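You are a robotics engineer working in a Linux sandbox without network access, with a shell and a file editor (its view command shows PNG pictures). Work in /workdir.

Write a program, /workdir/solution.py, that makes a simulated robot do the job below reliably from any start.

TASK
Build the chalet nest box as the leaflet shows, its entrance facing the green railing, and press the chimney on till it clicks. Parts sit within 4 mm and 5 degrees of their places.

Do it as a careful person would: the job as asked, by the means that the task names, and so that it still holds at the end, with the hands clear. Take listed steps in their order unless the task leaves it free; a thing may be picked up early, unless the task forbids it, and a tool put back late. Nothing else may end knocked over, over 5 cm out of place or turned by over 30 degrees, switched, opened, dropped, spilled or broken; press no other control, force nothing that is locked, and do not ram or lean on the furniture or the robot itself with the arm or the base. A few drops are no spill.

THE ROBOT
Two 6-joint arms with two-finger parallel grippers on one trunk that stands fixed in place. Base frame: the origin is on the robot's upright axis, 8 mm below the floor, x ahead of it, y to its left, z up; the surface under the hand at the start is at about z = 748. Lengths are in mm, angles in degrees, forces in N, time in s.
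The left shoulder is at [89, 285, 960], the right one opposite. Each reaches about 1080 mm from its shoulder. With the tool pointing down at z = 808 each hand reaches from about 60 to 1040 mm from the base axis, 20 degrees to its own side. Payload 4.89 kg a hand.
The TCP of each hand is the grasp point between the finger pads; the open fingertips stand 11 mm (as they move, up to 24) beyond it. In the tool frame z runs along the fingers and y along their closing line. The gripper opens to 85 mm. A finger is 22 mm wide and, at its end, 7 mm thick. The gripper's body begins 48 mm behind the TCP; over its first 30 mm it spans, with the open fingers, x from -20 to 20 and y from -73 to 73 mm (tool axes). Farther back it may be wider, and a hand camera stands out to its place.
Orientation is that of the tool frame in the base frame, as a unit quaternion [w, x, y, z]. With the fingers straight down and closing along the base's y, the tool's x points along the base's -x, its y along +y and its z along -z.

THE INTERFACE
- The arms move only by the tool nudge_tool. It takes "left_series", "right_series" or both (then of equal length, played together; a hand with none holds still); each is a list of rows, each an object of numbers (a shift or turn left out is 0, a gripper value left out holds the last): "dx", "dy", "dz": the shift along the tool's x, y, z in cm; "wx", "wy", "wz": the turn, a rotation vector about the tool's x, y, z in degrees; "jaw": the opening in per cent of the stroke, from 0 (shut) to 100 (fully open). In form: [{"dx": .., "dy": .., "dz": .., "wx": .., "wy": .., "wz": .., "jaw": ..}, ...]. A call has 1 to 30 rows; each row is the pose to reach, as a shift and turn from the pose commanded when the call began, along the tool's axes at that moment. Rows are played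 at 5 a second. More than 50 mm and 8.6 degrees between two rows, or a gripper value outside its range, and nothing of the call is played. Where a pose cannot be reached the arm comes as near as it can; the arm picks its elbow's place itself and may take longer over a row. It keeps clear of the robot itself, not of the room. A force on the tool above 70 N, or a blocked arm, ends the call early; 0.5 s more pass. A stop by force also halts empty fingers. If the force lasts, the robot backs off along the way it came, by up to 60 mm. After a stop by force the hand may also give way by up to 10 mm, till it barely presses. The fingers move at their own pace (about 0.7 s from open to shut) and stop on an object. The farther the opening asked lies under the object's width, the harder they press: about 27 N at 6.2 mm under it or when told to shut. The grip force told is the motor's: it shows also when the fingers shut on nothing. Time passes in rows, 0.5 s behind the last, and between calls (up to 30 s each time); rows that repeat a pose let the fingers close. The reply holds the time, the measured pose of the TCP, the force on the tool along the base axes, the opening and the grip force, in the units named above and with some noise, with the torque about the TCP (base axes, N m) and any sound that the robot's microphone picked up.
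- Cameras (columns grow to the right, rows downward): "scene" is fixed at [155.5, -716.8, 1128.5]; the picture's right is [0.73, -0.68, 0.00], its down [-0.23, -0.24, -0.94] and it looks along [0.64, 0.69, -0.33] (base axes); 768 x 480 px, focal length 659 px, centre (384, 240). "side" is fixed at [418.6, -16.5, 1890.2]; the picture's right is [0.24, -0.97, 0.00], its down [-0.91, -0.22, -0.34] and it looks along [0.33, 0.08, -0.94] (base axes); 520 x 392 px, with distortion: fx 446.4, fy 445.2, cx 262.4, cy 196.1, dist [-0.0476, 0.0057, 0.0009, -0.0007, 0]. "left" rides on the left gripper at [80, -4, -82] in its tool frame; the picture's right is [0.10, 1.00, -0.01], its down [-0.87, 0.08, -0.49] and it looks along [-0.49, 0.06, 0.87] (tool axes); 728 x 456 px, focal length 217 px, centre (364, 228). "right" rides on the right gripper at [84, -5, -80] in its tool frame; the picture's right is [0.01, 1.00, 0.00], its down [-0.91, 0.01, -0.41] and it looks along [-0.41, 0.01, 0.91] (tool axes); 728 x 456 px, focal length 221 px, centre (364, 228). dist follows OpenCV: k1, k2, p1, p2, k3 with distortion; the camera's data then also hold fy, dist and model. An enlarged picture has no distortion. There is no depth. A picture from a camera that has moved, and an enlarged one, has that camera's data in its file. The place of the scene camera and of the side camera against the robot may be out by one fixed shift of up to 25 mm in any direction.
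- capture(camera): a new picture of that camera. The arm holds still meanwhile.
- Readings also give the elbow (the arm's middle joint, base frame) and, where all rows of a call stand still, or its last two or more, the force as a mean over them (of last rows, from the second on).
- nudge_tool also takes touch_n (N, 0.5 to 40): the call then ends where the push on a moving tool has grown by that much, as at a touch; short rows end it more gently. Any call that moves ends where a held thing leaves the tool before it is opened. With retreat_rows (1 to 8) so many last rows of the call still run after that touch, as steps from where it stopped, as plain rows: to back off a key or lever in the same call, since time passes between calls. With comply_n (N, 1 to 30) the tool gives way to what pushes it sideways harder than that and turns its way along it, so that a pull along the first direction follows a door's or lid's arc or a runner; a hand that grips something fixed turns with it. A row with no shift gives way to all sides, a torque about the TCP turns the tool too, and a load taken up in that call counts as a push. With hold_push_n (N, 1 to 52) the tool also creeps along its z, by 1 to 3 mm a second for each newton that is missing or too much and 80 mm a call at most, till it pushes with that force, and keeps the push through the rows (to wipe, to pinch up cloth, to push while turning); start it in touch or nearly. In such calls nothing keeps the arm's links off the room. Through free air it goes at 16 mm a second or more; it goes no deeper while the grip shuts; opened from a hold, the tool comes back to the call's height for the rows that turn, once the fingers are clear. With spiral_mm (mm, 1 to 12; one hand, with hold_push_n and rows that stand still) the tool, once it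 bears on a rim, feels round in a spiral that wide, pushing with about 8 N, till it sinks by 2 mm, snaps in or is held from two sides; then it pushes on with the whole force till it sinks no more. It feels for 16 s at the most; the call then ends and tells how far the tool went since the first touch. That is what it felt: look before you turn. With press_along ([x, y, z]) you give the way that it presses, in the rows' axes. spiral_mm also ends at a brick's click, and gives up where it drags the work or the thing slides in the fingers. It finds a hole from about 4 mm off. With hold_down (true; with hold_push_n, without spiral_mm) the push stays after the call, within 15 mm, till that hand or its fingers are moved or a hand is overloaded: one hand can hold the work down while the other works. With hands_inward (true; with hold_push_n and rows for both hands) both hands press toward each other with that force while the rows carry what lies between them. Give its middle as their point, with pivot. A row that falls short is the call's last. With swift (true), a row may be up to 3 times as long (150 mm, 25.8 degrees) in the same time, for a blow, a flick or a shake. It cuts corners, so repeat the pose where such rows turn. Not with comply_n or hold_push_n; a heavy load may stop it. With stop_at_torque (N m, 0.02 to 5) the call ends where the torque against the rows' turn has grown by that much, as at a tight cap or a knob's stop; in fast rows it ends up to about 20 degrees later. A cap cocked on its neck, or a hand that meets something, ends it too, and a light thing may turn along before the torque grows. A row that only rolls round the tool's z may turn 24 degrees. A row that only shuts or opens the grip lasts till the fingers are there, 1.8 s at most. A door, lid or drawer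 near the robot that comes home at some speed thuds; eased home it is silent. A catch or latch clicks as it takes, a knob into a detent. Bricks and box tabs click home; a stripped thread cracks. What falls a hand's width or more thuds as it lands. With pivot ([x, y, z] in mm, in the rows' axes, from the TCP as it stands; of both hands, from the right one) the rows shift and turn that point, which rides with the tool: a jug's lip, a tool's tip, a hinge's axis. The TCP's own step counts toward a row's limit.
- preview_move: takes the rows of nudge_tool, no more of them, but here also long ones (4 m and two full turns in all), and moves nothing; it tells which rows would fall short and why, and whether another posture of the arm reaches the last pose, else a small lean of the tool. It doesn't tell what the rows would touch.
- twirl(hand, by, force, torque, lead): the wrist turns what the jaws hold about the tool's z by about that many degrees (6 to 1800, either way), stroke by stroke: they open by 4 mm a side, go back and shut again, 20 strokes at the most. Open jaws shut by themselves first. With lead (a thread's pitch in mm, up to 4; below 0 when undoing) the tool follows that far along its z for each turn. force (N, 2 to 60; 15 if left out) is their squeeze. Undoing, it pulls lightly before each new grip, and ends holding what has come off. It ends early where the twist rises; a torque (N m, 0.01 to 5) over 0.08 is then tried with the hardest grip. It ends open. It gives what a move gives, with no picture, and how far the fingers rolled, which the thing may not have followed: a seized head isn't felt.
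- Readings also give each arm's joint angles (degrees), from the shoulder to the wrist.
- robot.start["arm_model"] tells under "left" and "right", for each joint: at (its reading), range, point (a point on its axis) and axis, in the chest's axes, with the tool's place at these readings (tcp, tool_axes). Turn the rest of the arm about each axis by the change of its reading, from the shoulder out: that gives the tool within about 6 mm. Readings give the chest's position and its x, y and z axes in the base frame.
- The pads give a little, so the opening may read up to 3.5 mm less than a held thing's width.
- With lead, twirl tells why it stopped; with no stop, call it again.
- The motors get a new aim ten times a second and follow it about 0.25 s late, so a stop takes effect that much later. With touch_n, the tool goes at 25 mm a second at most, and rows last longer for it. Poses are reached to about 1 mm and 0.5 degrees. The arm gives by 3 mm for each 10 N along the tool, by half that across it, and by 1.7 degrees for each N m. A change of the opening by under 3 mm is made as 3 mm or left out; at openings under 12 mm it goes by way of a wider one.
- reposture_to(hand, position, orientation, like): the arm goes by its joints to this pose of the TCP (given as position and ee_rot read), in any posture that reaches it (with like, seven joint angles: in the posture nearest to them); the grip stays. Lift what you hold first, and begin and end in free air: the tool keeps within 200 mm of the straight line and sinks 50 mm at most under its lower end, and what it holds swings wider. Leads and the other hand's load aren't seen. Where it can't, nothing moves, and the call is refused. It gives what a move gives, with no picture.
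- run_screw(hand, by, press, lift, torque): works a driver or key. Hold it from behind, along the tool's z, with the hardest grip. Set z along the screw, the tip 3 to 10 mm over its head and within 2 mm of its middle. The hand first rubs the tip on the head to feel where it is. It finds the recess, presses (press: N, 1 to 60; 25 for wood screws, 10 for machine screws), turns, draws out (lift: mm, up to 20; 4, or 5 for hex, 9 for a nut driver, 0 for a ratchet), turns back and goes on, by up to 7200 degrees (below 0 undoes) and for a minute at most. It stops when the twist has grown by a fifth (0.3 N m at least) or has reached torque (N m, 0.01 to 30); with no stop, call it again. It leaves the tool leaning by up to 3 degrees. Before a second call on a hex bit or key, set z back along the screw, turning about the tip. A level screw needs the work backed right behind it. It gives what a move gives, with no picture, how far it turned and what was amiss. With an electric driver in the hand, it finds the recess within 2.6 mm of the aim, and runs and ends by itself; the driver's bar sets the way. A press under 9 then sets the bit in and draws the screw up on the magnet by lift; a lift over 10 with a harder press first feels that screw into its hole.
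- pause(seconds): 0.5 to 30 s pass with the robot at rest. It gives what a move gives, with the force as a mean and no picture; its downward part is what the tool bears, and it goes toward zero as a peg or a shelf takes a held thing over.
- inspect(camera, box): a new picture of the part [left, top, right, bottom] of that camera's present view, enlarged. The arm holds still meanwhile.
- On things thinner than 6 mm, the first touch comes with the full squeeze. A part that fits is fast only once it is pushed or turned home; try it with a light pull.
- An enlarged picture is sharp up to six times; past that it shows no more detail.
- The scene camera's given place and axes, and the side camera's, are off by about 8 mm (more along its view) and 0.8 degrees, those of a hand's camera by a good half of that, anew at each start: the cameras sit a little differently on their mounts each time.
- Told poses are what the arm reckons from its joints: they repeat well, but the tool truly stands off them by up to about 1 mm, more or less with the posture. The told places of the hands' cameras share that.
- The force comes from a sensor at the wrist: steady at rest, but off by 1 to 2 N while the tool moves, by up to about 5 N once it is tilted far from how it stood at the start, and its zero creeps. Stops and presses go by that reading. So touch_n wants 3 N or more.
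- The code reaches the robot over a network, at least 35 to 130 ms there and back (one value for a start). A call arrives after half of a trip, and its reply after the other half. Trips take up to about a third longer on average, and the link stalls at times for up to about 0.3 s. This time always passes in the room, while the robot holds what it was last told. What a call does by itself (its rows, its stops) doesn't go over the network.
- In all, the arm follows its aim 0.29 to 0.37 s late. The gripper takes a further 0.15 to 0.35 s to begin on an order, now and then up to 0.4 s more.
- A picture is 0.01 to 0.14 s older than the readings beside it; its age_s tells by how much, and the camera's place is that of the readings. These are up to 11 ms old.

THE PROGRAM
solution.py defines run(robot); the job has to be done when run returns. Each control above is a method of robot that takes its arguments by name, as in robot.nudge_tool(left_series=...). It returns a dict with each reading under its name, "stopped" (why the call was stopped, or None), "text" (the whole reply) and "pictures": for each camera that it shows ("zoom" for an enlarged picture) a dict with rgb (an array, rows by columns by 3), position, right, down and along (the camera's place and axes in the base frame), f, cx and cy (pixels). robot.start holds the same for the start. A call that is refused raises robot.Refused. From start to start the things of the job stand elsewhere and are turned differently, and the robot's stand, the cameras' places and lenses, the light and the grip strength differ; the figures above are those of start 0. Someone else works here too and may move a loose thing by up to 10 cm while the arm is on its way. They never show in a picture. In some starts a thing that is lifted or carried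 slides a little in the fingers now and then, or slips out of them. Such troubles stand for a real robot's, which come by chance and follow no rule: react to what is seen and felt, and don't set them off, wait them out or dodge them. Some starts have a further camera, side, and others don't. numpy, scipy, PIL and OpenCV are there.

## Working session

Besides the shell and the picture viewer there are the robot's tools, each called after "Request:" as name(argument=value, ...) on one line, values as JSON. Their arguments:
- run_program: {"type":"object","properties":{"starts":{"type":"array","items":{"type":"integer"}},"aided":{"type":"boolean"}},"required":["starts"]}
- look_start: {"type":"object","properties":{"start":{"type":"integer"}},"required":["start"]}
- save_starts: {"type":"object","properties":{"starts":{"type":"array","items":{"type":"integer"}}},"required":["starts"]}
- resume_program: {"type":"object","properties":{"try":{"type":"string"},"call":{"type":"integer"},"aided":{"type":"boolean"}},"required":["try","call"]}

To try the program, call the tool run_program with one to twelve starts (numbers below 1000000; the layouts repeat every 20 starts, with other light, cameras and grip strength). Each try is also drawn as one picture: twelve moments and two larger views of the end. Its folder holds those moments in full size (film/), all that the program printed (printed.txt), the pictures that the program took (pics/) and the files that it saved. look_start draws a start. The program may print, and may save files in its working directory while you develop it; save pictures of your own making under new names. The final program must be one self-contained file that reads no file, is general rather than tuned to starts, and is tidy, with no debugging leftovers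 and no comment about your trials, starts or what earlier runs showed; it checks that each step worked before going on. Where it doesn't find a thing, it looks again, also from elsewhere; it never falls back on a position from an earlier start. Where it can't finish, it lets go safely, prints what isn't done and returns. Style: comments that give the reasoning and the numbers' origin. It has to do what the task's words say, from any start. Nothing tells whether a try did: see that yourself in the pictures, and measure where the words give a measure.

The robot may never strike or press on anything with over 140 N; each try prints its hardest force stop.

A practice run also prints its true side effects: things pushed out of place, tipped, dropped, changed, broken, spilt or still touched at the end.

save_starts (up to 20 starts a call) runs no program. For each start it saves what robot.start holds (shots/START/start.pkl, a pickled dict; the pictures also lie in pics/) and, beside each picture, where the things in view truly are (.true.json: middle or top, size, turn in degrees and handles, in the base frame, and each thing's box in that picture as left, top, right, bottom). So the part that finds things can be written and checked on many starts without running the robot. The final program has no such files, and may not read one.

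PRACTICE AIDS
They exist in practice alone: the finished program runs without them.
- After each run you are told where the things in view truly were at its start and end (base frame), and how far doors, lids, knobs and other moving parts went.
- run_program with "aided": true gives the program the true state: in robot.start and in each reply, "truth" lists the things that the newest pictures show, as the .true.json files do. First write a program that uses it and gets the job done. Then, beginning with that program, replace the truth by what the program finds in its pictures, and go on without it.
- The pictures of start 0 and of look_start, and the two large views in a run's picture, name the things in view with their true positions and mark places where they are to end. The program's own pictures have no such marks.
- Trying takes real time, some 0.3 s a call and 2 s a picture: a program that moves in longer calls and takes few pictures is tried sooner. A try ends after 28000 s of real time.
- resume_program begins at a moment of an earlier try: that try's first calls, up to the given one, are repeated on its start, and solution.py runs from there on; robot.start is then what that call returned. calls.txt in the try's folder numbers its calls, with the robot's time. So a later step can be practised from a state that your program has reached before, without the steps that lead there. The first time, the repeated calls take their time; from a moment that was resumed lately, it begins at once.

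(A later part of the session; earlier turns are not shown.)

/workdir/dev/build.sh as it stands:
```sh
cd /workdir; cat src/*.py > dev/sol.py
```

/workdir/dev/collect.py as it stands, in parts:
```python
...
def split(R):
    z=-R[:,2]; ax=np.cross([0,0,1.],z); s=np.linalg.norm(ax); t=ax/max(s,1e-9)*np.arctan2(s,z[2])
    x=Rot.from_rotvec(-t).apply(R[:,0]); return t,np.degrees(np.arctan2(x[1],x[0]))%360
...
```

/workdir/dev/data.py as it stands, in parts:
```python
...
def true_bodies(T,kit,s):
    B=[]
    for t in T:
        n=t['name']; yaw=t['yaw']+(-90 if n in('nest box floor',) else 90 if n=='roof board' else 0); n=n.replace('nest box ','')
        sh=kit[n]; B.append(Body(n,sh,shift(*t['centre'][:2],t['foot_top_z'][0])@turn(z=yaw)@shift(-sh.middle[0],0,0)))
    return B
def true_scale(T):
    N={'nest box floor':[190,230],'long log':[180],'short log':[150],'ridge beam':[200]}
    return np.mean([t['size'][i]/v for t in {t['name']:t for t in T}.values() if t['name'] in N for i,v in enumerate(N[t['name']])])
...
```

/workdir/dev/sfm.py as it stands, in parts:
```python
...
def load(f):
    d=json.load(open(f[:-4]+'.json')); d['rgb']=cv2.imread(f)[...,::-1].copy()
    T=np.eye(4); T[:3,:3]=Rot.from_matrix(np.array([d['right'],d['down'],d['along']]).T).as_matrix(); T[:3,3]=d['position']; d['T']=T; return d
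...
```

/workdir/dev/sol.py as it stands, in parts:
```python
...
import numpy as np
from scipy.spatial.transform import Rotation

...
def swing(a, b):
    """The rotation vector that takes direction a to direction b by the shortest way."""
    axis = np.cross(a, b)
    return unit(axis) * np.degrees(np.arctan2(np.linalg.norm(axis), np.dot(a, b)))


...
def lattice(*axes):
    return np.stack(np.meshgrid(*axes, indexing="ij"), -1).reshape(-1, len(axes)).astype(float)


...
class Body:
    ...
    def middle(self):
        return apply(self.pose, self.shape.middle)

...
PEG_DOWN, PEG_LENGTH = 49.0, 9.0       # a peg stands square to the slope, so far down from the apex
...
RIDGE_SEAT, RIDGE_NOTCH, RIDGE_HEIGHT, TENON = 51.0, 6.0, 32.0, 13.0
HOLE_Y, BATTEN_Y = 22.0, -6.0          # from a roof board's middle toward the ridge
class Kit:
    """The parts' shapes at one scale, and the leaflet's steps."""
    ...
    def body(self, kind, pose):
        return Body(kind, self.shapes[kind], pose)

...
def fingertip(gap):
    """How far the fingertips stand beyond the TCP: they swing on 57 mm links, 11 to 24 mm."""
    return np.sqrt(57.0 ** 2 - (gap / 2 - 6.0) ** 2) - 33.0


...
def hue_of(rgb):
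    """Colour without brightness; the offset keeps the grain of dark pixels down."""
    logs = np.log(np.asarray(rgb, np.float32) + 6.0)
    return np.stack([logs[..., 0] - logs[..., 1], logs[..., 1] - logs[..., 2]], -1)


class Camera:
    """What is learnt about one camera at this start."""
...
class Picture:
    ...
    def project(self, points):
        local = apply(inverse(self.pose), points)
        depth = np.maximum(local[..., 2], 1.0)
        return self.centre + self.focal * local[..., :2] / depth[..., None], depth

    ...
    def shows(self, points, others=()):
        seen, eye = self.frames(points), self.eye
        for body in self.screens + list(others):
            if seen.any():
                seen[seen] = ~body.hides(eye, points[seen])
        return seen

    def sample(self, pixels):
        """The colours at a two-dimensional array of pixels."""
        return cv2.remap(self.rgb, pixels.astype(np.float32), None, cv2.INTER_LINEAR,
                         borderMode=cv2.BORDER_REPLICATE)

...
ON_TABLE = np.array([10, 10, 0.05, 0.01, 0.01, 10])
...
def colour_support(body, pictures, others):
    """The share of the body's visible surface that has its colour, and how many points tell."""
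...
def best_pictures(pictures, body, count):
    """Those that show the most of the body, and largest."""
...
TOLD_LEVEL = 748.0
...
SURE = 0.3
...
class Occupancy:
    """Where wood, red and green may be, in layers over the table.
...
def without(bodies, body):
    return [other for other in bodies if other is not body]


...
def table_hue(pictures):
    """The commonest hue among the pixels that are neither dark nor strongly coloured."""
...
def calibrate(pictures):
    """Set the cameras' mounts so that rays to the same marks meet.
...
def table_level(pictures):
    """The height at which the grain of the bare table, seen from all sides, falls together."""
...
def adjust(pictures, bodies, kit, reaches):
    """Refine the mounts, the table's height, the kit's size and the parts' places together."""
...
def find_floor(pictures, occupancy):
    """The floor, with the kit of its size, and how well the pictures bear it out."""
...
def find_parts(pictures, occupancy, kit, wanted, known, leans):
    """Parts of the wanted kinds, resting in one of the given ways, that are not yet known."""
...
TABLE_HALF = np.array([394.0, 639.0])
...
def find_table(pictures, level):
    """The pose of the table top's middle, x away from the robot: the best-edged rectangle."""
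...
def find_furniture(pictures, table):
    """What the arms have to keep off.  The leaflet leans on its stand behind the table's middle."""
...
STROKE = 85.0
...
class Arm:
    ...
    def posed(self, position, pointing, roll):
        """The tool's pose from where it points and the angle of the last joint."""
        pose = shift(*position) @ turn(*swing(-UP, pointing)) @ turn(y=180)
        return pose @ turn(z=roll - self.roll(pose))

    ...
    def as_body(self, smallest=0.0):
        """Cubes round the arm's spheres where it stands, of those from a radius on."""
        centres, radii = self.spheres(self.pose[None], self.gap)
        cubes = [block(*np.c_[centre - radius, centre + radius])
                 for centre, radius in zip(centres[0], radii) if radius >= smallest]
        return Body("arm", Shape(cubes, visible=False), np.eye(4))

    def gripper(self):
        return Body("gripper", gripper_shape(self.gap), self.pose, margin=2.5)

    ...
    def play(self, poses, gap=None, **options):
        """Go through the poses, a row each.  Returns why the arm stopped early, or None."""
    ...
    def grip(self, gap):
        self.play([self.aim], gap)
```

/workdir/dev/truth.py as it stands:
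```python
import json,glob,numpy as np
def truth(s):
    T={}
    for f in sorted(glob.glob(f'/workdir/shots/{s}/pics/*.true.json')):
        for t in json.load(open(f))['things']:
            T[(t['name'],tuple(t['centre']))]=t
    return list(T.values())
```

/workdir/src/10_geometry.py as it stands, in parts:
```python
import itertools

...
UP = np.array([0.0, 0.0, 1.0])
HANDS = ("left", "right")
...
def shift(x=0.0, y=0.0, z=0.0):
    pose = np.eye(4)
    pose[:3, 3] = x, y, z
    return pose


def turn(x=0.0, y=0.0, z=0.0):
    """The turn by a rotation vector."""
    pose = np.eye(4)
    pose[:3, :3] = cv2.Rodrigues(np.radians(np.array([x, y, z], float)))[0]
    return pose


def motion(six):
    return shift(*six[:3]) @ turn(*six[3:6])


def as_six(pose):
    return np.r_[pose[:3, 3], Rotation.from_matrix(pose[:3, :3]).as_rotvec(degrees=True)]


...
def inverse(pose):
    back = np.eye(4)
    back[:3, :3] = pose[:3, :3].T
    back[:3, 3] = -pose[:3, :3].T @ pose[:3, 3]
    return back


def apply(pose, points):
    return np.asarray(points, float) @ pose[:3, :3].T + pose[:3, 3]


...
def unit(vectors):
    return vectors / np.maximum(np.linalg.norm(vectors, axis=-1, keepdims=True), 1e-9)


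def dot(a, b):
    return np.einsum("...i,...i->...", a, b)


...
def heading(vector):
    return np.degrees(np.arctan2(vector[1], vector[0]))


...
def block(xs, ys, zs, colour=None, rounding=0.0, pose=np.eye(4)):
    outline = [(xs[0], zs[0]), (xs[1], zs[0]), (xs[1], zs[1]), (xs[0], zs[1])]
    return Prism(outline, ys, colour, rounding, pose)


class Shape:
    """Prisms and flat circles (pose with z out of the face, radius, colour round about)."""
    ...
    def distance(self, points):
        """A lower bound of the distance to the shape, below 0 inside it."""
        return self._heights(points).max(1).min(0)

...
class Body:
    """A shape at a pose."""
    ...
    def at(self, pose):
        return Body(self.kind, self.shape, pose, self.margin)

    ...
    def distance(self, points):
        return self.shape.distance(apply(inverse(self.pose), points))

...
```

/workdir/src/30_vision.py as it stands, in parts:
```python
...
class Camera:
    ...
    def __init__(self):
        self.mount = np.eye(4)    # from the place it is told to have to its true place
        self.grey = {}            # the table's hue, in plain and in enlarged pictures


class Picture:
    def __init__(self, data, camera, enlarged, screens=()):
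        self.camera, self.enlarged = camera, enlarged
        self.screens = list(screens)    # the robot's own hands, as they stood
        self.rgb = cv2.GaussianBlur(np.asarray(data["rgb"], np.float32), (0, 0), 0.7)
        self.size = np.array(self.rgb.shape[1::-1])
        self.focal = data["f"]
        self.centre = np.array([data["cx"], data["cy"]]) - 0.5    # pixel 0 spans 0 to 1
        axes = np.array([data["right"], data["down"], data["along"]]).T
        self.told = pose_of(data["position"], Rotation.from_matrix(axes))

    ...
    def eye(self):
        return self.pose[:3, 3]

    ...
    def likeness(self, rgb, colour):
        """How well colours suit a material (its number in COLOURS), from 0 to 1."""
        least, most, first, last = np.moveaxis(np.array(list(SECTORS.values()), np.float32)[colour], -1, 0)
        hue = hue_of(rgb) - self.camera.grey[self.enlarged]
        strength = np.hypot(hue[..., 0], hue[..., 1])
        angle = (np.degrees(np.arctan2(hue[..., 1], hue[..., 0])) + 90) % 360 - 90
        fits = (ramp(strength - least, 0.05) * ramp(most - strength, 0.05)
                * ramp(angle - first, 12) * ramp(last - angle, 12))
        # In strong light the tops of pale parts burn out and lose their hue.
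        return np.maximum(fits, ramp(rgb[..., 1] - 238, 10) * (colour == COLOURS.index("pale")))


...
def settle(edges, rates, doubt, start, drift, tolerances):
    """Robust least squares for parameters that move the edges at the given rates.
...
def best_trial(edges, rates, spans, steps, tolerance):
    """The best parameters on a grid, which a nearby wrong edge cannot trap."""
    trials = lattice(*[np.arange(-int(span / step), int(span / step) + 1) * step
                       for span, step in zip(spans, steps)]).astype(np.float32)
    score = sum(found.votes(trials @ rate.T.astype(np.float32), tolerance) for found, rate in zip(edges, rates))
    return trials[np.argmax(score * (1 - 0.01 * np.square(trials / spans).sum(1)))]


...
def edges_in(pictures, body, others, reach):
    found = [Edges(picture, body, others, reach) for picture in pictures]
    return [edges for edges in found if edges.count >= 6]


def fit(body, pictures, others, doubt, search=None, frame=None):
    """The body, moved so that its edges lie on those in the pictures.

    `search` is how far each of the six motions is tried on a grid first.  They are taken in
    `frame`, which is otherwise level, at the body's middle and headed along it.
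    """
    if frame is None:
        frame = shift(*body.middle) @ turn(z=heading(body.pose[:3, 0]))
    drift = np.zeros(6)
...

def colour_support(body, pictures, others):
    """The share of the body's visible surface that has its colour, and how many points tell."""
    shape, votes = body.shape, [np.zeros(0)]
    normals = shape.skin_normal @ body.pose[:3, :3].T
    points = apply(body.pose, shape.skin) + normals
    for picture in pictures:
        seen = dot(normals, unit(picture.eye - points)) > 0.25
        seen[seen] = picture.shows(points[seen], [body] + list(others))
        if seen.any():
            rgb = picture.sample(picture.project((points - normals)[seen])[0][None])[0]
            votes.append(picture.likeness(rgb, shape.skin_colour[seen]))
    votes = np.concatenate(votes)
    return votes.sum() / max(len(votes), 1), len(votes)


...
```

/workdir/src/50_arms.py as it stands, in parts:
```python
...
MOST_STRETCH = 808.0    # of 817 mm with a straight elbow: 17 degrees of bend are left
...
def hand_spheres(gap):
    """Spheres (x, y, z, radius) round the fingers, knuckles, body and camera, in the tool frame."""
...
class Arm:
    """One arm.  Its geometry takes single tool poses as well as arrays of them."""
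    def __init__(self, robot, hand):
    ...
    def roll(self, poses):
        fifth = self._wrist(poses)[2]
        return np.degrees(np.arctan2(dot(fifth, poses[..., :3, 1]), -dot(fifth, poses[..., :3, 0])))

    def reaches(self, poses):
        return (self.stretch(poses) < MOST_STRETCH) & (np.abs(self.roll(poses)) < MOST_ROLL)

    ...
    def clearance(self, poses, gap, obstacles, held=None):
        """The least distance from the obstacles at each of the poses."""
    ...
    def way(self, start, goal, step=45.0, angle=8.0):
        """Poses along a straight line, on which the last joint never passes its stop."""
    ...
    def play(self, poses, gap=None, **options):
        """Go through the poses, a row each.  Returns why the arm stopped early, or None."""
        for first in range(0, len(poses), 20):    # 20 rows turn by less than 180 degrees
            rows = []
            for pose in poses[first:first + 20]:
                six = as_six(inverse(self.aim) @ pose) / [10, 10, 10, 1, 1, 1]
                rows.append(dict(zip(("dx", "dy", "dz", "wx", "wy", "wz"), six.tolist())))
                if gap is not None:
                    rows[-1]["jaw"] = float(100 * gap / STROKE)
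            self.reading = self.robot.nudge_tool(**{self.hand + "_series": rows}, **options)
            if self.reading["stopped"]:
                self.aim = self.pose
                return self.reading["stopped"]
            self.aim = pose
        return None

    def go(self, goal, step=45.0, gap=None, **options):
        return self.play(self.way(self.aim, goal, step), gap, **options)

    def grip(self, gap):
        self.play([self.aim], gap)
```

```bash
cd /workdir && python - <<'E'
s=open('src/30_vision.py').read()
s=s.replace("        self.grey = {}            # the table's hue, in plain and in enlarged pictures","        self.grey = None          # the hue in which it shows the table")
s=s.replace("def __init__(self, data, camera, enlarged, screens=()):\n        self.camera, self.enlarged = camera, enlarged","def __init__(self, data, camera, screens=()):\n        self.camera = camera").replace("self.camera.grey[self.enlarged]","self.camera.grey")
a=s.index("def fit("); b=s.index("def colour_support")
s=s[:a]+'''def fit_motion(bodies, pictures, others, frame, doubt, search=None):
    """The motion (in the base frame) that lays the bodies' edges on those in the pictures.

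    `search` is how far each of the six motions in `frame` is tried on a grid first.
    """
    moved, drift = np.eye(4), np.zeros(6)
    rounds = [(2.5, (1.2, 0.9, 0.7, 0.5)), (1.5, (0.5, 0.4, 0.4))]
    if search is not None:
        search = np.array(search, float)
        tried = np.flatnonzero(search)
        lever = np.repeat([1, np.radians(0.7 * bodies[0].shape.radius)], 3)[tried]
        # The grid is as fine as about 4000 trials allow.
        step = max(1.0, (np.prod(2 * search[tried] * lever) / 4000) ** (1 / len(tried)))
        rounds.insert(0, (np.linalg.norm(search[tried] * lever), (step, step, 0.7 * step)))
    for reach, tolerances in rounds:
        now = [body.at(moved @ body.pose) for body in bodies]
        edges = [found for body in now for found in edges_in(pictures, body, without(now, body) + others, reach)]
        if not edges:
            break
        rates, start = [found.rates(moved @ frame) for found in edges], np.zeros(6)
        if search is not None:
            start[tried] = best_trial(edges, [rate[:, tried] for rate in rates], search[tried],
                                      step / lever, 0.6 * step)
            search = None
        change = settle(edges, rates, doubt, start, drift, tolerances)
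        drift += change
        moved = moved @ frame @ motion(change) @ inverse(frame)
    return moved


def fit(body, pictures, others, doubt, search=None):
    """One body, fitted by motions in a level frame at its middle that is headed along it."""
    frame = shift(*body.middle) @ turn(z=heading(body.pose[:3, 0]))
    return body.at(fit_motion([body], pictures, others, frame, doubt, search) @ body.pose)


'''+s[b:]
open('src/30_vision.py','w').write(s)
s=open('src/50_arms.py').read()
a=s.index("            self.reading = self.robot.nudge_tool"); b=s.index("    def go(")
s=s[:a]+'''            self.reading = self.robot.nudge_tool(**{self.hand + "_series": rows}, **options)
            stopped = self.reading["stopped"]
            if stopped:    # the commanded pose then lies on the line, as far along as the tool got
                line = unit(pose[:3, 3] - self.aim[:3, 3])
                pose = shift(*line * dot(self.pose[:3, 3] - pose[:3, 3], line)) @ pose
            # The joints stick by up to 1 mm and half a degree, which is no error of the aim.
            miss = as_six(inverse(pose) @ self.pose)
            lost = np.abs(miss / [3, 3, 3, 1.2, 1.2, 1.2]).max() > 1 and np.linalg.norm(self.force) < 10
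            self.aim = pose @ motion(miss * (1 if lost else 0.1))
            if stopped:
                return stopped
        return None

'''+s[b:]
open('src/50_arms.py','w').write(s)
E
cat > src/60_plans.py <<'E'
# ======================================================================================
# Choosing a hold on a part, and a way through the air
# ======================================================================================

HOVER = 75.0    # a part lifted so far clears the tallest loose part, a 60 mm gable
ABOVE = 50.0    # over its place, it clears the 20 mm deep joint by 30 mm

# Where the fingers take a part: y of the held strip, its width, heights of the fingertips over
# the part's foot, and places along it.  Logs are held deep, so that they cannot rock; gables
# above the entrance; boards by the batten; the chimney by its overhanging cap.
BAR_HOLDS = (0, 14, (15, 27), (0, 20, -20, 38, -38))
HOLDS = {"long log": BAR_HOLDS, "short log": BAR_HOLDS, "ridge beam": (0, 14, (10, 20), BAR_HOLDS[3]),
         "entrance gable": (0, 14, (31,), (0, 15, -15)), "plain gable": (0, 14, (31,), (0, 15, -15)),
         "roof board": (BATTEN_Y, 14, (10,), (0, 15, -15)), "chimney": (0, 32, (20,), (0,))}
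PITCHES = (0, 12, -12, 24, -24, 35, -35, 45, -45, 55, -55)
LEANS = (0, 8, -8, 16, -16, 23, -23)

Hold = namedtuple("Hold", "cost tool width")    # the tool's pose in the part's frame
Plan = namedtuple("Plan", "cost arm part hold lean twist")


def twists(kind):
    """The turns about its upright after which a part is the same as before."""
    return [turn(z=yaw) for yaw in range(0, 360, {"chimney": 90, "roof board": 360}.get(kind, 180))]


def holds(kit, kind):
    """All holds on a part, plainest first.  Pitching the hand over it stretches the reach."""
    y, width, heights, places = (np.multiply(size, kit.scale) for size in HOLDS[kind])
    spheres, found = hand_spheres(width + 10), []
    for yaw, pitch, height, x in itertools.product(range(0, 360, 90 if kind == "chimney" else 180),
                                                   PITCHES, heights, places):
        # The pads' middle, 10 mm behind their 22 mm wide ends, lies so far over their lowest corner.
        rise = 10 * np.cos(np.radians(pitch)) + 11 * np.sin(np.radians(abs(pitch)))
        tool = shift(x, y, height + rise) @ turn(z=yaw) @ turn(y=180 + pitch) @ shift(z=10 - fingertip(width))
        if (kit.shapes[kind].distance(apply(tool, spheres[:, :3])) > spheres[:, 3]).all():
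            cost = abs(pitch) * (1 + abs(pitch) / 60) + 0.7 * abs(x) + 2 * (height - heights[0])
            found.append(Hold(cost, tool, width))
    return sorted(found, key=lambda hold: hold.cost)


def taking(part, hold, lean):
    """The tool's pose and opening.  Leaning fingers tip the part on its foot's edge as they shut."""
    edge = hold.tool[1, 3] - np.sign(lean) * hold.width / 2
    tool = part.pose @ shift(y=edge) @ turn(x=lean) @ shift(y=-edge) @ hold.tool
    return tool, hold.width + 12 + 1.3 * abs(lean)


def access_cost(arm, tool, way, gap, obstacles):
    """What speaks against coming to this pose in a straight line from tool + way."""
    poses = np.array([shift(*way * share) @ tool for share in (0, 0.15, 0.35, 0.65, 1)])
    if not arm.reaches(poses).all():
        return np.inf
    room = arm.clearance(poses, gap, obstacles).min()
    if room < 1:
        return np.inf
    return (0.6 * max(arm.stretch(poses).max() - 775, 0) + 4 * max(7 - room, 0)
            + 0.6 * max(np.abs(arm.roll(poses)).max() - 130, 0) + 0.02 * abs(arm.roll(tool))
            + 0.03 * abs(tool[1, 3] - arm.base[1]))


def plan_transfer(arms, kit, parts, goal, obstacles):
    """The easiest way to bring one of the parts to the goal in a single hold, or None."""
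    best = Plan(np.inf, *[None] * 5)
    for hold, arm in itertools.product(holds(kit, parts[0].kind), arms):
        if hold.cost >= best.cost:
            break
        around = [body for body in obstacles if body not in parts or len(parts) > 1]
        placing, twist = min(((access_cost(arm, goal @ twist @ hold.tool, ABOVE * goal[:3, 2], hold.width + 12, around),
                               twist) for twist in twists(parts[0].kind)), key=lambda option: option[0])
        for lean, part in itertools.product(LEANS, parts):
            cost = hold.cost + placing + 4 * abs(lean)
            if cost < best.cost and not (lean and part.kind in ("roof board", "chimney")):
                tool, gap = taking(part, hold, lean)
                cost += access_cost(arm, tool, HOVER * UP, gap, without(obstacles, part))
                if cost < best.cost:
                    best = Plan(cost, arm, part, hold, lean, twist)
    return best if best.arm else None


def route(arm, goal, gap, obstacles):
    """Poses to the goal that keep clear of everything: as low and as direct as can be."""
    ends = np.array([arm.aim, goal])
    needed = min(25, arm.clearance(ends, gap, obstacles, arm.held).min() - 1)
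    stretch = max(MOST_STRETCH, arm.stretch(ends).max()) + 2
    detours = sorted(itertools.product(range(0, 361, 40), (0, 30, 90, 200), (0, 30, 90, 200)), key=sum)
    for rise, *drawn_in in detours:
        height = ends[:, 2, 3].min() + rise
        corners = [shift(*unit(arm.base - end[:3, 3])[:2] * draw, max(height - end[2, 3], 0)) @ end
                   for end, draw in zip(ends, drawn_in)]
        legs = [(a, b) for a, b in zip([arm.aim] + corners, corners + [goal]) if not np.allclose(a, b)]
        legs = legs or [(goal, goal)]
        poses = np.vstack([arm.way(a, b) for a, b in legs])
        if arm.stretch(poses).max() < stretch and arm.clearance(poses, gap, obstacles, arm.held).min() > needed:
            between = np.vstack([arm.way(a, b, 12, 4) for a, b in legs])
            if arm.clearance(between, gap, obstacles, arm.held).min() > needed:
                return poses
    return None


E
cat > dev/t_plan.py <<'E'
from data import *
import pickle,time,types
for n in map(int,sys.argv[1:]):
    T=truth(n); s=true_scale(T); kit=Kit(s); B=true_bodies(T,kit.shapes,s); fl=[b for b in B if b.kind=='floor'][0]; B.remove(fl)
    rb=types.SimpleNamespace(start=pickle.load(open(f'shots/{n}/start.pkl','rb'))); arms=[Arm(rb,h) for h in HANDS]
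    fixed=[fl,Body('table',Shape([block((0,2000),(-2000,2000),(0,fl.pose[2,3]))],visible=False),np.eye(4))]; o=[]; t=time.time()
    if os.path.exists(f'dev/w{n}.pkl'): fixed+=find_furniture([],pickle.load(open(f'dev/w{n}.pkl','rb'))['table'])
    for kind,place in kit.steps[:-1]:
        parts=[b for b in B if b.kind==kind]; p=plan_transfer(arms,kit,parts,fl.pose@place,fixed+B)
        if p is None: o.append(kind+' NONE'); B.remove(parts[0])
        else:
            B.remove(p.part); pitch=np.degrees(np.arcsin(p.hold.tool[2,0]))
            if p.hold.cost or p.lean: o.append('%s %s c%d p%d l%d h%d'%(kind[:2],p.arm.hand[0],p.cost,round(pitch),p.lean,p.hold.cost-abs(pitch)*(1+abs(pitch)/60)+.5))
        fixed.append(kit.body(kind,fl.pose@place))
    print(n,'%.0fs'%(time.time()-t),o,flush=True)
E
sed -i 's/^import itertools$/import itertools\nfrom collections import namedtuple/' src/10_geometry.py
export OMP_NUM_THREADS=1; sh dev/build.sh; python dev/t_plan.py 0 1 2 3 4 5 6 7 8 9 & python dev/t_plan.py 10 11 12 13 14 15 16 17 18 19; wait
```

```text
10 1s ['sh l c46 p0 l0 h23', 'ri l c62 p-24 l0 h0', 'roof board NONE']
0 2s ['lo l c49 p-24 l0 h0', 'lo l c49 p0 l0 h14', 'sh r c43 p0 l0 h14', 'sh r c74 p12 l0 h14', 'lo r c59 p-12 l0 h0', 'lo l c58 p0 l8 h0']
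11 1s ['lo l c32 p12 l0 h0', 'sh r c46 p0 l0 h15', 'lo r c51 p0 l0 h15', 'lo r c71 p-24 l0 h0', 'pl l c41 p0 l0 h11', 'roof board NONE']
1 1s ['sh l c48 p0 l0 h14']
12 1s ['sh l c31 p0 l0 h14']
13 1s ['sh r c58 p0 l8 h0', 'lo l c29 p0 l0 h14']
14 1s ['lo l c49 p0 l0 h26', 'pl l c33 p-12 l0 h0', 'roof board NONE']
2 3s ['sh r c38 p-12 l0 h0', 'sh r c64 p0 l0 h39', 'sh l c110 p-24 l8 h15', 'lo l c124 p0 l8 h53', 'pl l c52 p-12 l0 h11', 'ro l c61 p12 l0 h11']
15 1s ['sh l c95 p0 l-16 h0', 'lo r c84 p-12 l0 h0', 'pl r c58 p-12 l0 h0']
3 1s ['sh l c45 p0 l0 h13', 'lo l c61 p24 l0 h0', 'en l c48 p-12 l0 h10', 'ro l c36 p-12 l0 h10']
16 1s ['lo r c31 p0 l0 h14', 'lo r c73 p-12 l0 h26', 'ro l c50 p-12 l0 h0']
4 1s ['sh l c46 p0 l0 h25', 'lo r c56 p0 l0 h27', 'ro r c29 p-12 l0 h0']
17 1s ['en r c37 p-12 l0 h0', 'pl l c30 p-12 l0 h0', 'ro l c50 p12 l0 h0']
5 1s ['sh l c32 p-12 l0 h0', 'sh l c72 p0 l8 h0', 'pl r c60 p-24 l0 h0']
18 1s ['sh l c66 p0 l-8 h0', 'lo l c39 p12 l0 h0']
6 1s ['sh l c68 p0 l0 h26', 'ro l c33 p-12 l0 h0']
19 2s ['sh l c37 p0 l0 h15', 'sh r c79 p0 l0 h40', 'lo r c62 p0 l-8 h15', 'pl r c24 p-12 l0 h0', 'ro r c46 p12 l0 h0', 'ro l c32 p-12 l0 h0']
7 1s ['sh r c59 p-12 l0 h0', 'lo l c69 p-12 l0 h26']
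8 2s ['sh l c76 p24 l0 h0', 'sh r c104 p-12 l-8 h14', 'lo l c28 p0 l0 h14', 'long log NONE', 'ro l c103 p-45 l0 h0']
9 1s ['sh l c54 p0 l0 h23', 'lo r c120 p-12 l16 h0', 'pl l c44 p-12 l0 h0', 'ro r c30 p-12 l0 h0']
```

```bash
cd /workdir && cat > dev/t2.py <<'E'
from data import *
import pickle,time,types
for n in (8,10,11,14,18):
    T=truth(n); s=true_scale(T); kit=Kit(s); B=true_bodies(T,kit.shapes,s); fl=[b for b in B if b.kind=='floor'][0]; B.remove(fl)
    rb=types.SimpleNamespace(start=pickle.load(open(f'shots/{n}/start.pkl','rb'))); arms=[Arm(rb,h) for h in HANDS]
    for k,pl in kit.steps[-3:-1]:
        g=fl.pose@pl; R={}
        for h in holds(kit,k):
            p=round(abs(np.degrees(np.arcsin(h.tool[2,0]))))
            for a in arms: R[p]=min(R.get(p,(999,)),tuple(int(a.stretch(g@shift(z=z)@h.tool)) for z in(0,15,50)))
        if R[0][2]>780: print(n,R)
    if n==8:
        b=max(B,key=lambda b:b.middle[0]); R={}
        for h in holds(kit,b.kind):
            p=round(abs(np.degrees(np.arcsin(h.tool[2,0]))))
            for l in LEANS:
                t,g=taking(b,h,l); R[p,abs(l)]=min(R.get((p,abs(l)),(999,)),(int(arms[1].stretch(t)),int(arms[1].stretch(shift(z=75)@t)),int(arms[1].roll(t))))
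        print(R)
E
python dev/t2.py
```

```text
8 {0: (903, 913, 936), 12: (867, 878, 902), 24: (828, 838, 863), 35: (789, 799, 824), 45: (752, 762, 786), 55: (714, 724, 747)}
{(0, 0): (892, 901, -70), (0, 8): (857, 865, -70), (0, 16): (822, 830, -69), (0, 23): (795, 801, -69), (12, 0): (869, 877, -73), (12, 8): (833, 842, -73), (12, 16): (800, 807, -72), (12, 23): (773, 778, -73), (24, 0): (848, 855, -75), (24, 8): (815, 821, -75), (24, 16): (783, 788, -75), (24, 23): (758, 762, -75), (35, 0): (833, 838, -77), (35, 8): (802, 807, -76), (35, 16): (774, 777, -77), (35, 23): (752, 753, -77), (45, 0): (823, 825, -77), (45, 8): (796, 798, -77), (45, 16): (772, 772, -78), (45, 23): (754, 752, -78), (55, 0): (816, 816, -78), (55, 8): (795, 793, -78), (55, 16): (776, 772, -78), (55, 23): (762, 757, -78)}
10 {0: (894, 905, 931), 12: (875, 886, 912), 24: (851, 862, 888), 35: (826, 837, 863), 45: (802, 813, 839), 55: (777, 788, 813)}
11 {0: (883, 894, 919), 12: (855, 866, 892), 24: (823, 834, 860), 35: (791, 802, 828), 45: (760, 770, 796), 55: (727, 737, 763)}
14 {0: (932, 942, 967), 12: (900, 910, 935), 24: (864, 874, 899), 35: (828, 838, 863), 45: (793, 803, 827), 55: (757, 766, 790)}
```

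```bash
cd /workdir && python - <<'E'
s=open('src/60_plans.py').read()
s=s.replace("ABOVE = 50.0    # over its place, it clears the 20 mm deep joint by 30 mm\n",'''ABOVE = 24.0    # over the mouth of its joint, a part has room even if it has slid in the fingers
JOINT_DEPTH = {"long log": 20, "short log": 20, "entrance gable": 20, "plain gable": 20,
               "ridge beam": 15, "roof board": PEG_LENGTH, "chimney": TENON}
''')
a=s.index("def plan_transfer"); b=s.index("def route")
s=s[:a]+'''def placing_cost(arm, kind, goal, hold, obstacles):
    """What speaks against setting a part so held at the goal, and the goal's easiest twist."""
    way = goal[:3, 2] * (JOINT_DEPTH[kind] + ABOVE)
    return min(((access_cost(arm, goal @ twist @ hold.tool, way, hold.width + SPARE, obstacles), twist)
                for twist in twists(kind)), key=lambda option: option[0])


def plan_transfer(arms, kit, part, goal, obstacles):
    """The easiest way to bring the part to the goal in a single hold."""
    best = Plan(NO_WAY, None, part, None, 0)
    for hold, arm in itertools.product(holds(kit, part.kind), arms):
        if hold.cost >= best.cost:
            break
        placing = placing_cost(arm, part.kind, goal, hold, obstacles)[0]
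        for lean in (0,) if part.kind in ("roof board", "chimney") else LEANS:
            cost = hold.cost + placing + 4 * abs(lean)
            if cost < best.cost:
                tool, gap = taking(part, hold, lean)
                cost += access_cost(arm, tool, HOVER * UP, gap, obstacles)
                if cost < best.cost:
                    best = Plan(cost, arm, part, hold, lean)
    return best


'''+s[b:]
s=s.replace('"cost arm part hold lean twist")','"cost arm part hold lean")\nNO_WAY = 1000.0').replace("hold.width + 12 + 1.3","hold.width + SPARE + 1.3").replace("PITCHES = (","SPARE = 12.0    # the fingers open so much wider than the part\nPITCHES = (")
s=s.replace("def holds(","@functools.cache\ndef holds(")
open('src/60_plans.py','w').write(s)
s=open('src/10_geometry.py').read()
s=s.replace("import itertools\n","import functools\nimport itertools\n").replace("from scipy.spatial","from scipy.optimize import linear_sum_assignment\nfrom scipy.spatial")
open('src/10_geometry.py','w').write(s)
E
cat > src/70_bench.py <<'E'
# ======================================================================================
# The bench: what stands where, kept up to date by looking
# ======================================================================================


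class Trouble(Exception):
    """A step has not worked."""


# The first views of the left hand as (x, y, yaw, tilt); the right hand's are their mirror image.
# They are taken 330 mm over the table, which is above the leaflet's top, and differ in heading
# and tilt so that the camera's error can be told from the scene.
FIRST_VIEWS = ((600, 300, 180, 0), (780, 300, 90, 15), (560, 290, 120, 22), (790, 200, 175, 5),
               (700, 190, 265, 8), (540, 260, 220, 12))


class Bench:
    def __init__(self, robot):
        self.robot = robot
        self.arms = [Arm(robot, hand) for hand in HANDS]
        self.scene_camera = Camera()
        self.kit = self.table = self.floor = None
        self.furniture, self.loose = [], []
        self.built = []    # bodies whose poses are given in the floor's frame

    def other(self, arm):
        return self.arms[1 - self.arms.index(arm)]

    def box(self):
        """The nest box as far as it is built."""
        return [self.floor] + [body.at(self.floor.pose @ body.pose) for body in self.built]

    def standing(self):
        """All that may hide a part, other than the box."""
        return self.furniture[:1] + self.loose

    def obstacles(self):
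        return self.furniture + self.loose + (self.box() if self.floor else [])

    # ---- moving through the air ----

    def route(self, arm, goal, gap):
        obstacles = self.obstacles() + [self.other(arm).as_body(smallest=5)]
        return route(arm, goal, arm.gap if gap is None else gap, obstacles)

    def travel(self, arm, goal, gap=None):
        poses = self.route(arm, goal, gap)
        if poses is None:
            raise Trouble(f"the {arm.hand} hand finds no free way")
        stopped = arm.play(poses, gap)
        if stopped:
            raise Trouble(stopped)

    def park(self, arm):
        """High and to its own side, out of the other arm's way and the scene camera's view."""
        spot = np.array([550, self.table[1, 3] + 380 * arm.side, self.table[2, 3] + 420])
        if np.linalg.norm(arm.aim[:3, 3] - spot) > 20:
            self.travel(arm, arm.posed(spot, -UP, 0))

    # ---- taking pictures ----

    def look(self, arm):
        """A hand camera's whole view."""
        rows, columns = self.robot.start["pictures"][arm.hand]["rgb"].shape[:2]
        data = self.robot.inspect(camera=arm.hand, box=[0, 0, columns, rows])["pictures"]["zoom"]
        return Picture(data, arm.camera, [arm.gripper(), self.other(arm).gripper()])

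    def watch(self, point, half_width):
        """The scene camera's view of the room round a point, enlarged."""
        whole = Picture(self.robot.start["pictures"]["scene"], self.scene_camera)
        pixel, depth = whole.project(point)
        half = whole.size * np.clip(half_width * whole.focal / depth / whole.size[0], 1 / 12, 1 / 2)
        pixel = np.clip(pixel, half, whole.size - half)
        box = np.r_[pixel - half, pixel + half].round().astype(int).tolist()
        data = self.robot.inspect(camera="scene", box=box)["pictures"]["zoom"]
        screens = [body for arm in self.arms for body in (arm.gripper(), arm.as_body(smallest=25))]
        return Picture(data, self.scene_camera, screens)

    def glance(self, point, azimuth, slant=25.0, distance=330.0):
        """A picture of the point from that side, or from as near to it as a hand can get."""
        obstacles = self.obstacles()
        for draw_in in range(0, 320, 45):
            for arm in sorted(self.arms, key=lambda one: abs(one.base[1] - point[1]))[:1]:
                eye = point + distance * (turn(z=azimuth) @ turn(y=slant))[:3, 2]
                eye[:2] += draw_in * unit(arm.base - eye)[:2]
                # Past the fingers, the camera's view centres 12 degrees off the tool's axis.
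                poses = np.array([shift(*eye) @ turn(*swing(-UP, point - eye)) @ turn(z=yaw) @ turn(y=192)
                                  @ shift(-82, 4, 81) for yaw in range(0, 360, 30)])
                poses = poses[arm.reaches(poses) & (arm.clearance(poses, STROKE, obstacles) > 30)]
                if len(poses):
                    self.park(self.other(arm))
                    self.travel(arm, poses[np.abs(arm.roll(poses)).argmin()], STROKE)
                    return [self.look(arm)]
        return []

    def look_round(self, point, count=4):
        return [picture for azimuth in np.linspace(45, 405, count, endpoint=False)
                for picture in self.glance(point, azimuth)]

    def look_over_table(self, ys):
        return [picture for y in ys for x, azimuth in ((-120, 180), (150, 0))
                for picture in self.glance(apply(self.table, [x, y, 0]), azimuth + 60 * np.sign(x * y), 12, 390)]

    # ---- finding things ----

    def survey(self):
        """Calibrate the cameras and find the table, the floor and the parts."""
        pictures = []
        for x, y, yaw, tilt in FIRST_VIEWS:
            for arm in self.arms:
                arm.go(shift(x, 25 + y * arm.side, TOLD_LEVEL + 330) @ turn(z=yaw * arm.side) @ turn(x=180)
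                       @ turn(y=tilt), gap=STROKE)
                pictures.append(self.look(arm))
        for arm in self.arms:
            arm.camera.grey = table_hue([picture for picture in pictures if picture.camera is arm.camera])
        calibrate(pictures)
        self.table = find_table(pictures, table_level(pictures))
        self.furniture = find_furniture(pictures, self.table)
        pictures += self.look_over_table((-380, 420))

        occupancy = Occupancy(pictures, self.table, self.standing())
        score, floor, kit = find_floor(pictures, occupancy)
        if score < 0.2:
            raise Trouble("the floor is not to be seen")
        (floor,), kit = adjust(pictures, [floor], kit, (4, 2.5))
        parts = find_parts(pictures, occupancy, kit, [kind for kind, _ in kit.steps],
                           [floor] + self.standing(), [np.eye(4)])
        (self.floor, *self.loose), self.kit = adjust(pictures, [floor] + parts, kit, (3, 2, 2))
        self.table[2, 3] = self.floor.pose[2, 3]
        self.set_up_scene_camera()

    def set_up_scene_camera(self):
        """Its place is told to some 40 mm only; the parts just found tell it better."""
        for arm in self.arms:
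            self.park(arm)
        picture = self.watch(self.floor.middle, 330)
        bare = apply(self.floor.pose, lattice(range(-350, 350, 15), range(-350, 350, 15), [0]))
        bare = bare[picture.shows(bare, self.standing() + self.box())]
        self.scene_camera.grey = np.median(hue_of(picture.sample(picture.project(bare)[0][None])[0]), 0)
        self.anchor(picture, self.box() + self.loose, [], [30, 30, 20, 1.5, 1.5, 1], (60, 60, 0, 0, 0, 0))
        self.anchor(picture, self.box() + self.loose, [], [30, 30, 20, 1.5, 1.5, 1], (4, 4, 40, 0, 0, 2))

    def anchor(self, picture, bodies, others, doubt, search):
        """Shift the picture's camera so that the bodies show where they are known to be."""
        frame = shift(*bodies[0].middle - picture.eye) @ picture.pose
        moved = fit_motion(bodies, [picture], others, frame, doubt, search)
        picture.camera.mount = inverse(picture.told) @ inverse(moved) @ picture.pose

    def missing(self):
        kinds = [kind for kind, _ in self.kit.steps]
        for body in self.built + self.loose + [arm.held for arm in self.arms if arm.held]:
            kinds.remove(body.kind)
        return kinds

    def follow_parts(self, pictures):
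        """Refit the loose parts that these pictures show well; forget and return those that are gone."""
        gone = []
        for part in list(self.loose):
            others = without(self.standing(), part) + self.box()
            views = [picture for picture in best_pictures(pictures, part, 4)
                     if np.linalg.norm(picture.eye - part.middle) < 500]
            if colour_support(part, views, others)[1] < 0.25 * len(part.shape.skin):
                continue
            moved = fit(part, views, others, ON_TABLE / 5, (3, 3, 0, 0, 0, 2))
            if support(moved, views, others) > SURE:
                part.pose = moved.pose
            else:
                self.loose.remove(part)
                gone.append(part)
        return gone

    def take_stock(self, pictures):
        self.follow_parts(pictures)
        if self.missing():
            occupancy = Occupancy(pictures, self.table, self.furniture[:1] + self.box())
            self.loose += find_parts(pictures, occupancy, self.kit, self.missing(),
                                     self.standing() + self.box(), [np.eye(4)])


E
cat > src/80_job.py <<'E'
# ======================================================================================
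# Building
# ======================================================================================


class Builder(Bench):
    def steps_left(self):
        return [(kind, place) for kind, place in self.kit.steps
                if not any(body.pose is place for body in self.built)]

    def plan(self, part, goal, obstacles=None):
        obstacles = without(self.obstacles(), part) if obstacles is None else obstacles
        return plan_transfer(self.arms, self.kit, part, goal, obstacles)

    def choose(self, kind):
        """The plan for the next place, such that the like parts left over suit the later places."""
        parts = [part for part in self.loose if part.kind == kind]
        if not parts:
            self.take_stock(self.look_over_table((-400, -130, 130, 420)))
            raise Trouble(f"no {kind} was in sight")
        goal, *later = [self.floor.pose @ place for one, place in self.steps_left() if one == kind]
        plans = [self.plan(part, goal) for part in parts]
        costs = [[plan.cost for plan in plans]]
        costs += [[self.plan(part, one, self.furniture).cost for part in parts] for one in later[:len(parts) - 1]]
        return plans[linear_sum_assignment(costs)[1][0]]

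    def pick(self, plan):
        """Take the part up, after a last look from just above it."""
        arm, part = plan.arm, plan.part
        self.park(self.other(arm))
        tool, gap = taking(part, plan.hold, plan.lean)
        self.travel(arm, shift(z=HOVER) @ tool, gap)
        pictures, others = [self.look(arm)], without(self.standing(), part) + self.box()
        seen = fit(part, pictures, others, [1.5, 1.5, 0.3, 0.01, 0.01, 0.7], (3, 3, 0, 0, 0, 0))
        if support(seen, pictures, others) < SURE:
            self.take_stock(self.look_round(part.middle))
            raise Trouble(f"the {part.kind} was not where it had been")
        part.pose = seen.pose
        tool, gap = taking(part, plan.hold, plan.lean)
        arm.go(shift(z=45) @ tool)
        if arm.go(tool, step=5, touch_n=6):
            arm.go(shift(z=HOVER) @ tool)
            self.take_stock(self.look_round(part.middle))
            raise Trouble(f"the fingers met something on the way down to the {part.kind}")
        arm.grip(0)
        if abs(arm.gap - plan.hold.width) > 4:
            arm.grip(gap)
            arm.go(shift(z=HOVER) @ tool)
            self.take_stock(self.look_round(part.middle))
            raise Trouble(f"the fingers missed the {part.kind}")
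        # The pads square the part; what the arm missed its aim by remains in the other directions.
        miss = as_six(inverse(arm.pose) @ tool) * [1, 0, 1, 0, 1, 0]
        self.loose.remove(part)
        arm.held = part.at(motion(miss) @ inverse(plan.hold.tool))
        self.carry(arm, shift(z=HOVER) @ tool, step=25)

    def carry(self, arm, goal, step=10):
        stopped = arm.go(goal, step)
        if stopped:
            raise Trouble(stopped)

    def measure(self, arm, slid):
        """Find the box, and the part in the fingers, in the same pictures: camera errors cancel."""
        part = arm.held.at(arm.pose @ arm.held.pose)
        close, side = self.look(arm), self.watch((part.middle + self.floor.middle) / 2, 210)
        others = self.standing() + [Body(part.kind, part.shape, part.pose, margin=2)]
        moved = fit_motion(self.box(), [close], others, self.floor.pose, [2, 2, 0.3, 0.01, 0.01, 0.7], (3, 3, 0, 0, 0, 0))
        self.floor.pose = moved @ self.floor.pose
        self.anchor(side, self.box(), others, [2, 2, 2, 0.1, 0.1, 0.1], (3, 3, 0, 0, 0, 0))
        # Between the pads a part can only slide in their plane and turn about the closing line.
        others = self.standing() + self.box()
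        moved = fit_motion([part], [close, side], others, arm.pose @ shift(z=12), [5, 0.5, 5, 0.3, 4, 0.3],
                           (slid, 0, slid, 0, slid, 0))
        part = part.at(moved @ part.pose)
        arm.held.pose = inverse(arm.pose) @ part.pose
        return support(part, [close, side], others)

    def over(self, arm, place, height, aside=(0, 0)):
        """The tool's pose that holds the part so high over its place."""
        return self.floor.pose @ place @ shift(*aside, height) @ inverse(arm.held.pose)

    def height_over(self, arm, place):
        return (inverse(self.floor.pose @ place) @ arm.pose @ arm.held.pose)[2, 3]

    def seat(self, plan, place):
        """Lower the held part into its joint; where it lands on the rim, lift it and aim anew."""
        arm, kind = plan.arm, plan.part.kind
        place = place @ placing_cost(arm, kind, self.floor.pose @ place, plan.hold, self.obstacles())[1]
        depth = JOINT_DEPTH[kind] * self.kit.scale
        self.travel(arm, self.over(arm, place, depth + ABOVE))
        self.measure(arm, 10)
        for aside in ((0, 0), (0, 0), (1.2, 1.2), (-1.2, -1.2), (1.2, -1.2), (-1.2, 1.2)):
            self.carry(arm, self.over(arm, place, depth + 7))
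            self.measure(arm, 4)
            self.carry(arm, self.over(arm, place, depth + 2.5, aside))
            arm.go(self.over(arm, place, -4, aside), step=3, touch_n=10)
            if self.height_over(arm, place) < (7 if kind == "chimney" else 2.5):
                return
        raise Trouble(f"the {kind} does not go into its place")

    def let_go(self, arm, way):
        part, arm.held = arm.held.at(arm.pose @ arm.held.pose), None
        arm.grip(arm.gap + SPARE)
        arm.go(shift(*way) @ arm.aim, step=15)
        return part

    def confirm(self, arm, kind, place):
        """Whether the part sits at its place, now that the fingers are off it."""
        part = self.kit.body(kind, self.floor.pose @ place)
        pictures = [self.look(arm), self.watch((part.middle + self.floor.middle) / 2, 210)]
        others = self.standing() + self.box()
        seen = fit(part, pictures, others, [3, 3, 3, 2, 2, 2], (3, 3, 6, 0, 0, 0))
        return support(seen, pictures, others), as_six(inverse(part.pose) @ seen.pose)

    def bring_nearer(self, part, goal):
        """Stand the part on a free spot from which a hand can take it to the goal."""
        obstacles = without(self.obstacles(), part)
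        spots = apply(self.table, lattice(range(-300, 101, 50), range(-450, 451, 50), [0]))
        for spot in sorted(spots, key=lambda one: np.linalg.norm(one[:2] - [520, 0])):
            options = []
            for yaw in range(0, 360 // len(twists(part.kind)), 45):
                there = part.at(shift(*spot) @ turn(z=yaw))
                outline = apply(there.pose, part.shape.edge)
                if (np.abs(apply(inverse(self.table), outline)[:, :2]) < TABLE_HALF - 20).all() and all(
                        body.distance(outline).min() > 25 for body in obstacles if body.kind != "table"):
                    first = self.plan(part, there.pose)
                    if first.arm:
                        options.append((first.cost + self.plan(there, goal, obstacles).cost, first, there))
            cost, plan, there = min(options, key=lambda option: option[0], default=(NO_WAY, None, None))
            if cost < NO_WAY:
                self.pick(plan)
                arm = plan.arm
                pose = there.pose @ placing_cost(arm, part.kind, there.pose, plan.hold, obstacles)[1]
                self.travel(arm, shift(z=JOINT_DEPTH[part.kind] + ABOVE) @ pose @ inverse(arm.held.pose))
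                arm.go(shift(z=-5) @ pose @ inverse(arm.held.pose), step=5, touch_n=8)
                self.let_go(arm, HOVER * UP)
                self.loose.append(there)
                return
        raise Trouble(f"no hand can take the {part.kind} to its place")

    def press_chimney(self, arm, place):
        top = self.floor.pose @ place @ shift(z=self.kit.shapes["chimney"].high[2])
        tool = arm.posed(top[:3, 3] + UP * fingertip(0), -UP, arm.roll(arm.aim))
        self.travel(arm, shift(z=20) @ tool)
        arm.grip(0)
        arm.go(shift(z=-2) @ tool, step=3, touch_n=5)
        arm.play([arm.aim] * 15, hold_push_n=50)
        print(arm.reading["text"])
        arm.aim = arm.pose
        arm.go(shift(z=40) @ tool)

    def add(self, kind, place):
        plan = self.choose(kind)
        if plan.arm is None:
            self.bring_nearer(plan.part, self.floor.pose @ place)
            return
        self.pick(plan)
        self.seat(plan, place)
        self.let_go(plan.arm, (self.floor.pose @ place)[:3, 2] * (JOINT_DEPTH[kind] + ABOVE))
        self.confirm(plan.arm, kind, place)
        self.built.append(self.kit.body(kind, place))
        if kind == "chimney":
            self.press_chimney(plan.arm, place)

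    def build(self):
        self.survey()
        troubles = 0
        while self.steps_left():
            try:
                self.add(*self.steps_left()[0])
            except Trouble as trouble:
                print("trouble:", trouble)
                troubles += 1
                if troubles > 6 or any(arm.held for arm in self.arms):
                    raise
        for arm in self.arms:
            self.park(arm)


def run(robot):
    builder = Builder(robot)
    try:
        builder.build()
    except (Trouble, robot.Refused) as trouble:
        print("not finished:", trouble)
E
cat > dev/hook.py <<'E'


# ---- dev hooks ----
import time as _t, pickle as _pk, sys as _sys
np.set_printoptions(suppress=True,precision=1,linewidth=200)
_S={'n':0,'pics':[],'log':[]}
def _wrap(cls,name,after=None,before=None):
    f=getattr(cls,name)
    def g(self,*a,**k):
        b=before(self,*a,**k) if before else None
        r=f(self,*a,**k)
        if after: after(self,r,b,*a,**k)
        return r
    setattr(cls,name,g)
def _bl(B): return [(b.kind,b.pose.copy()) for b in B]
def _state(B):
    return dict(n=_S['n'],mount=[c.mount for c in [a.camera for a in B.arms]+[B.scene_camera]],grey=[c.grey for c in [a.camera for a in B.arms]+[B.scene_camera]],scale=B.kit and B.kit.scale,table=B.table,floor=B.floor and B.floor.pose,loose=_bl(B.loose),built=_bl(B.built),leaflet=B.furniture and B.furniture[0].pose,
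      held=[a.held and _bl([a.held])[0] for a in B.arms],aim=[a.aim for a in B.arms],reading=[{k:v for k,v in a.reading.items() if k.startswith(a.hand)} for a in B.arms])
def _pic(B,r,b,*a,**k):
    s=_state(B); s['cam']=([a.camera for a in B.arms]+[B.scene_camera]).index(r.camera); s['by']=_sys._getframe(2).f_code.co_name; _pk.dump(s,open('states.pkl','ab'))
_wrap(Bench,'look',_pic); _wrap(Bench,'watch',_pic)
_print=print
def print(*a): _print('[%d]'%_S['n'],*a)
def _sv(B,r,b):
    print('survey scale %.3f'%B.kit.scale,'table',as_six(B.table)[[0,1,2,5]],'leaflet',as_six(inverse(B.table)@B.furniture[0].pose)[[0,1,5]],'missing',B.missing(),[as_six(c.mount) for c in [a.camera for a in B.arms]+[B.scene_camera]],'cpu %.0f'%_t.process_time())
_wrap(Bench,'survey',_sv)
_wrap(Bench,'take_stock',lambda B,r,b,*a,**k: print('stock: missing',B.missing(),'new',[(p.kind,p.middle,p.pose[2,2].round(1)) for p in B.loose if p not in b],'gone',[(p.kind,p.middle) for p in b if p not in B.loose]),lambda B,*a,**k:list(B.loose))
_wrap(Builder,'pick',lambda B,r,b,p,*a:print('  picked d',as_six(inverse(b)@p.part.pose),'gap',p.arm.gap,'sup %.2f'%_S['sup']),lambda B,p,*a:(print('PICK',p.part.kind,p.part.middle,p.arm.hand,'cost %.0f pitch %.0f lean %d'%(p.cost,np.degrees(np.arcsin(p.hold.tool[2,0])),p.lean),p.hold.tool[:3,3],'t',p.arm.reading['t']),p.part.pose)[1])
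_wrap(Builder,'measure',lambda B,r,b,arm,*a:print('  meas floor',as_six(inverse(b[0])@B.floor.pose)[[0,1,2,5]],'held',as_six(inverse(b[1])@arm.held.pose),'sup %.2f'%r),lambda B,arm,*a:(B.floor.pose,arm.held.pose))
_wrap(Builder,'height_over',lambda B,r,b,arm,place:print('  down',as_six(inverse(B.floor.pose@place)@arm.pose@arm.held.pose),'F',arm.force))
_wrap(Builder,'confirm',lambda B,r,b,*a:print('  confirm %.2f'%r[0],r[1]))
def _pl(A,r,b,*a,**k):
    x=[l for l in A.reading['text'].split('\n') if not l.startswith(('left','right','chest','t:')) and 'as much as was asked' not in l]
    if x: print('  !!',x)
_wrap(Arm,'play',_pl)
_support=support
def support(*a,**k):
    _S['sup']=_support(*a,**k); return _S['sup']
class _R:
    def __init__(s,r): s.r=r; s.start=r.start; s.Refused=r.Refused
    def __getattr__(s,n):
        def f(**k): _S['n']+=1; return getattr(s.r,n)(**k)
        return f
_run=run
def run(robot): _run(_R(robot)); print('END cpu %.0f'%_t.process_time())
E
cat > dev/build.sh <<'E'
cd /workdir; cat src/*.py > dev/sol.py; cat dev/sol.py dev/hook.py > solution.py
E
sh dev/build.sh; python -c "import solution"
```

```text
(no output)
```

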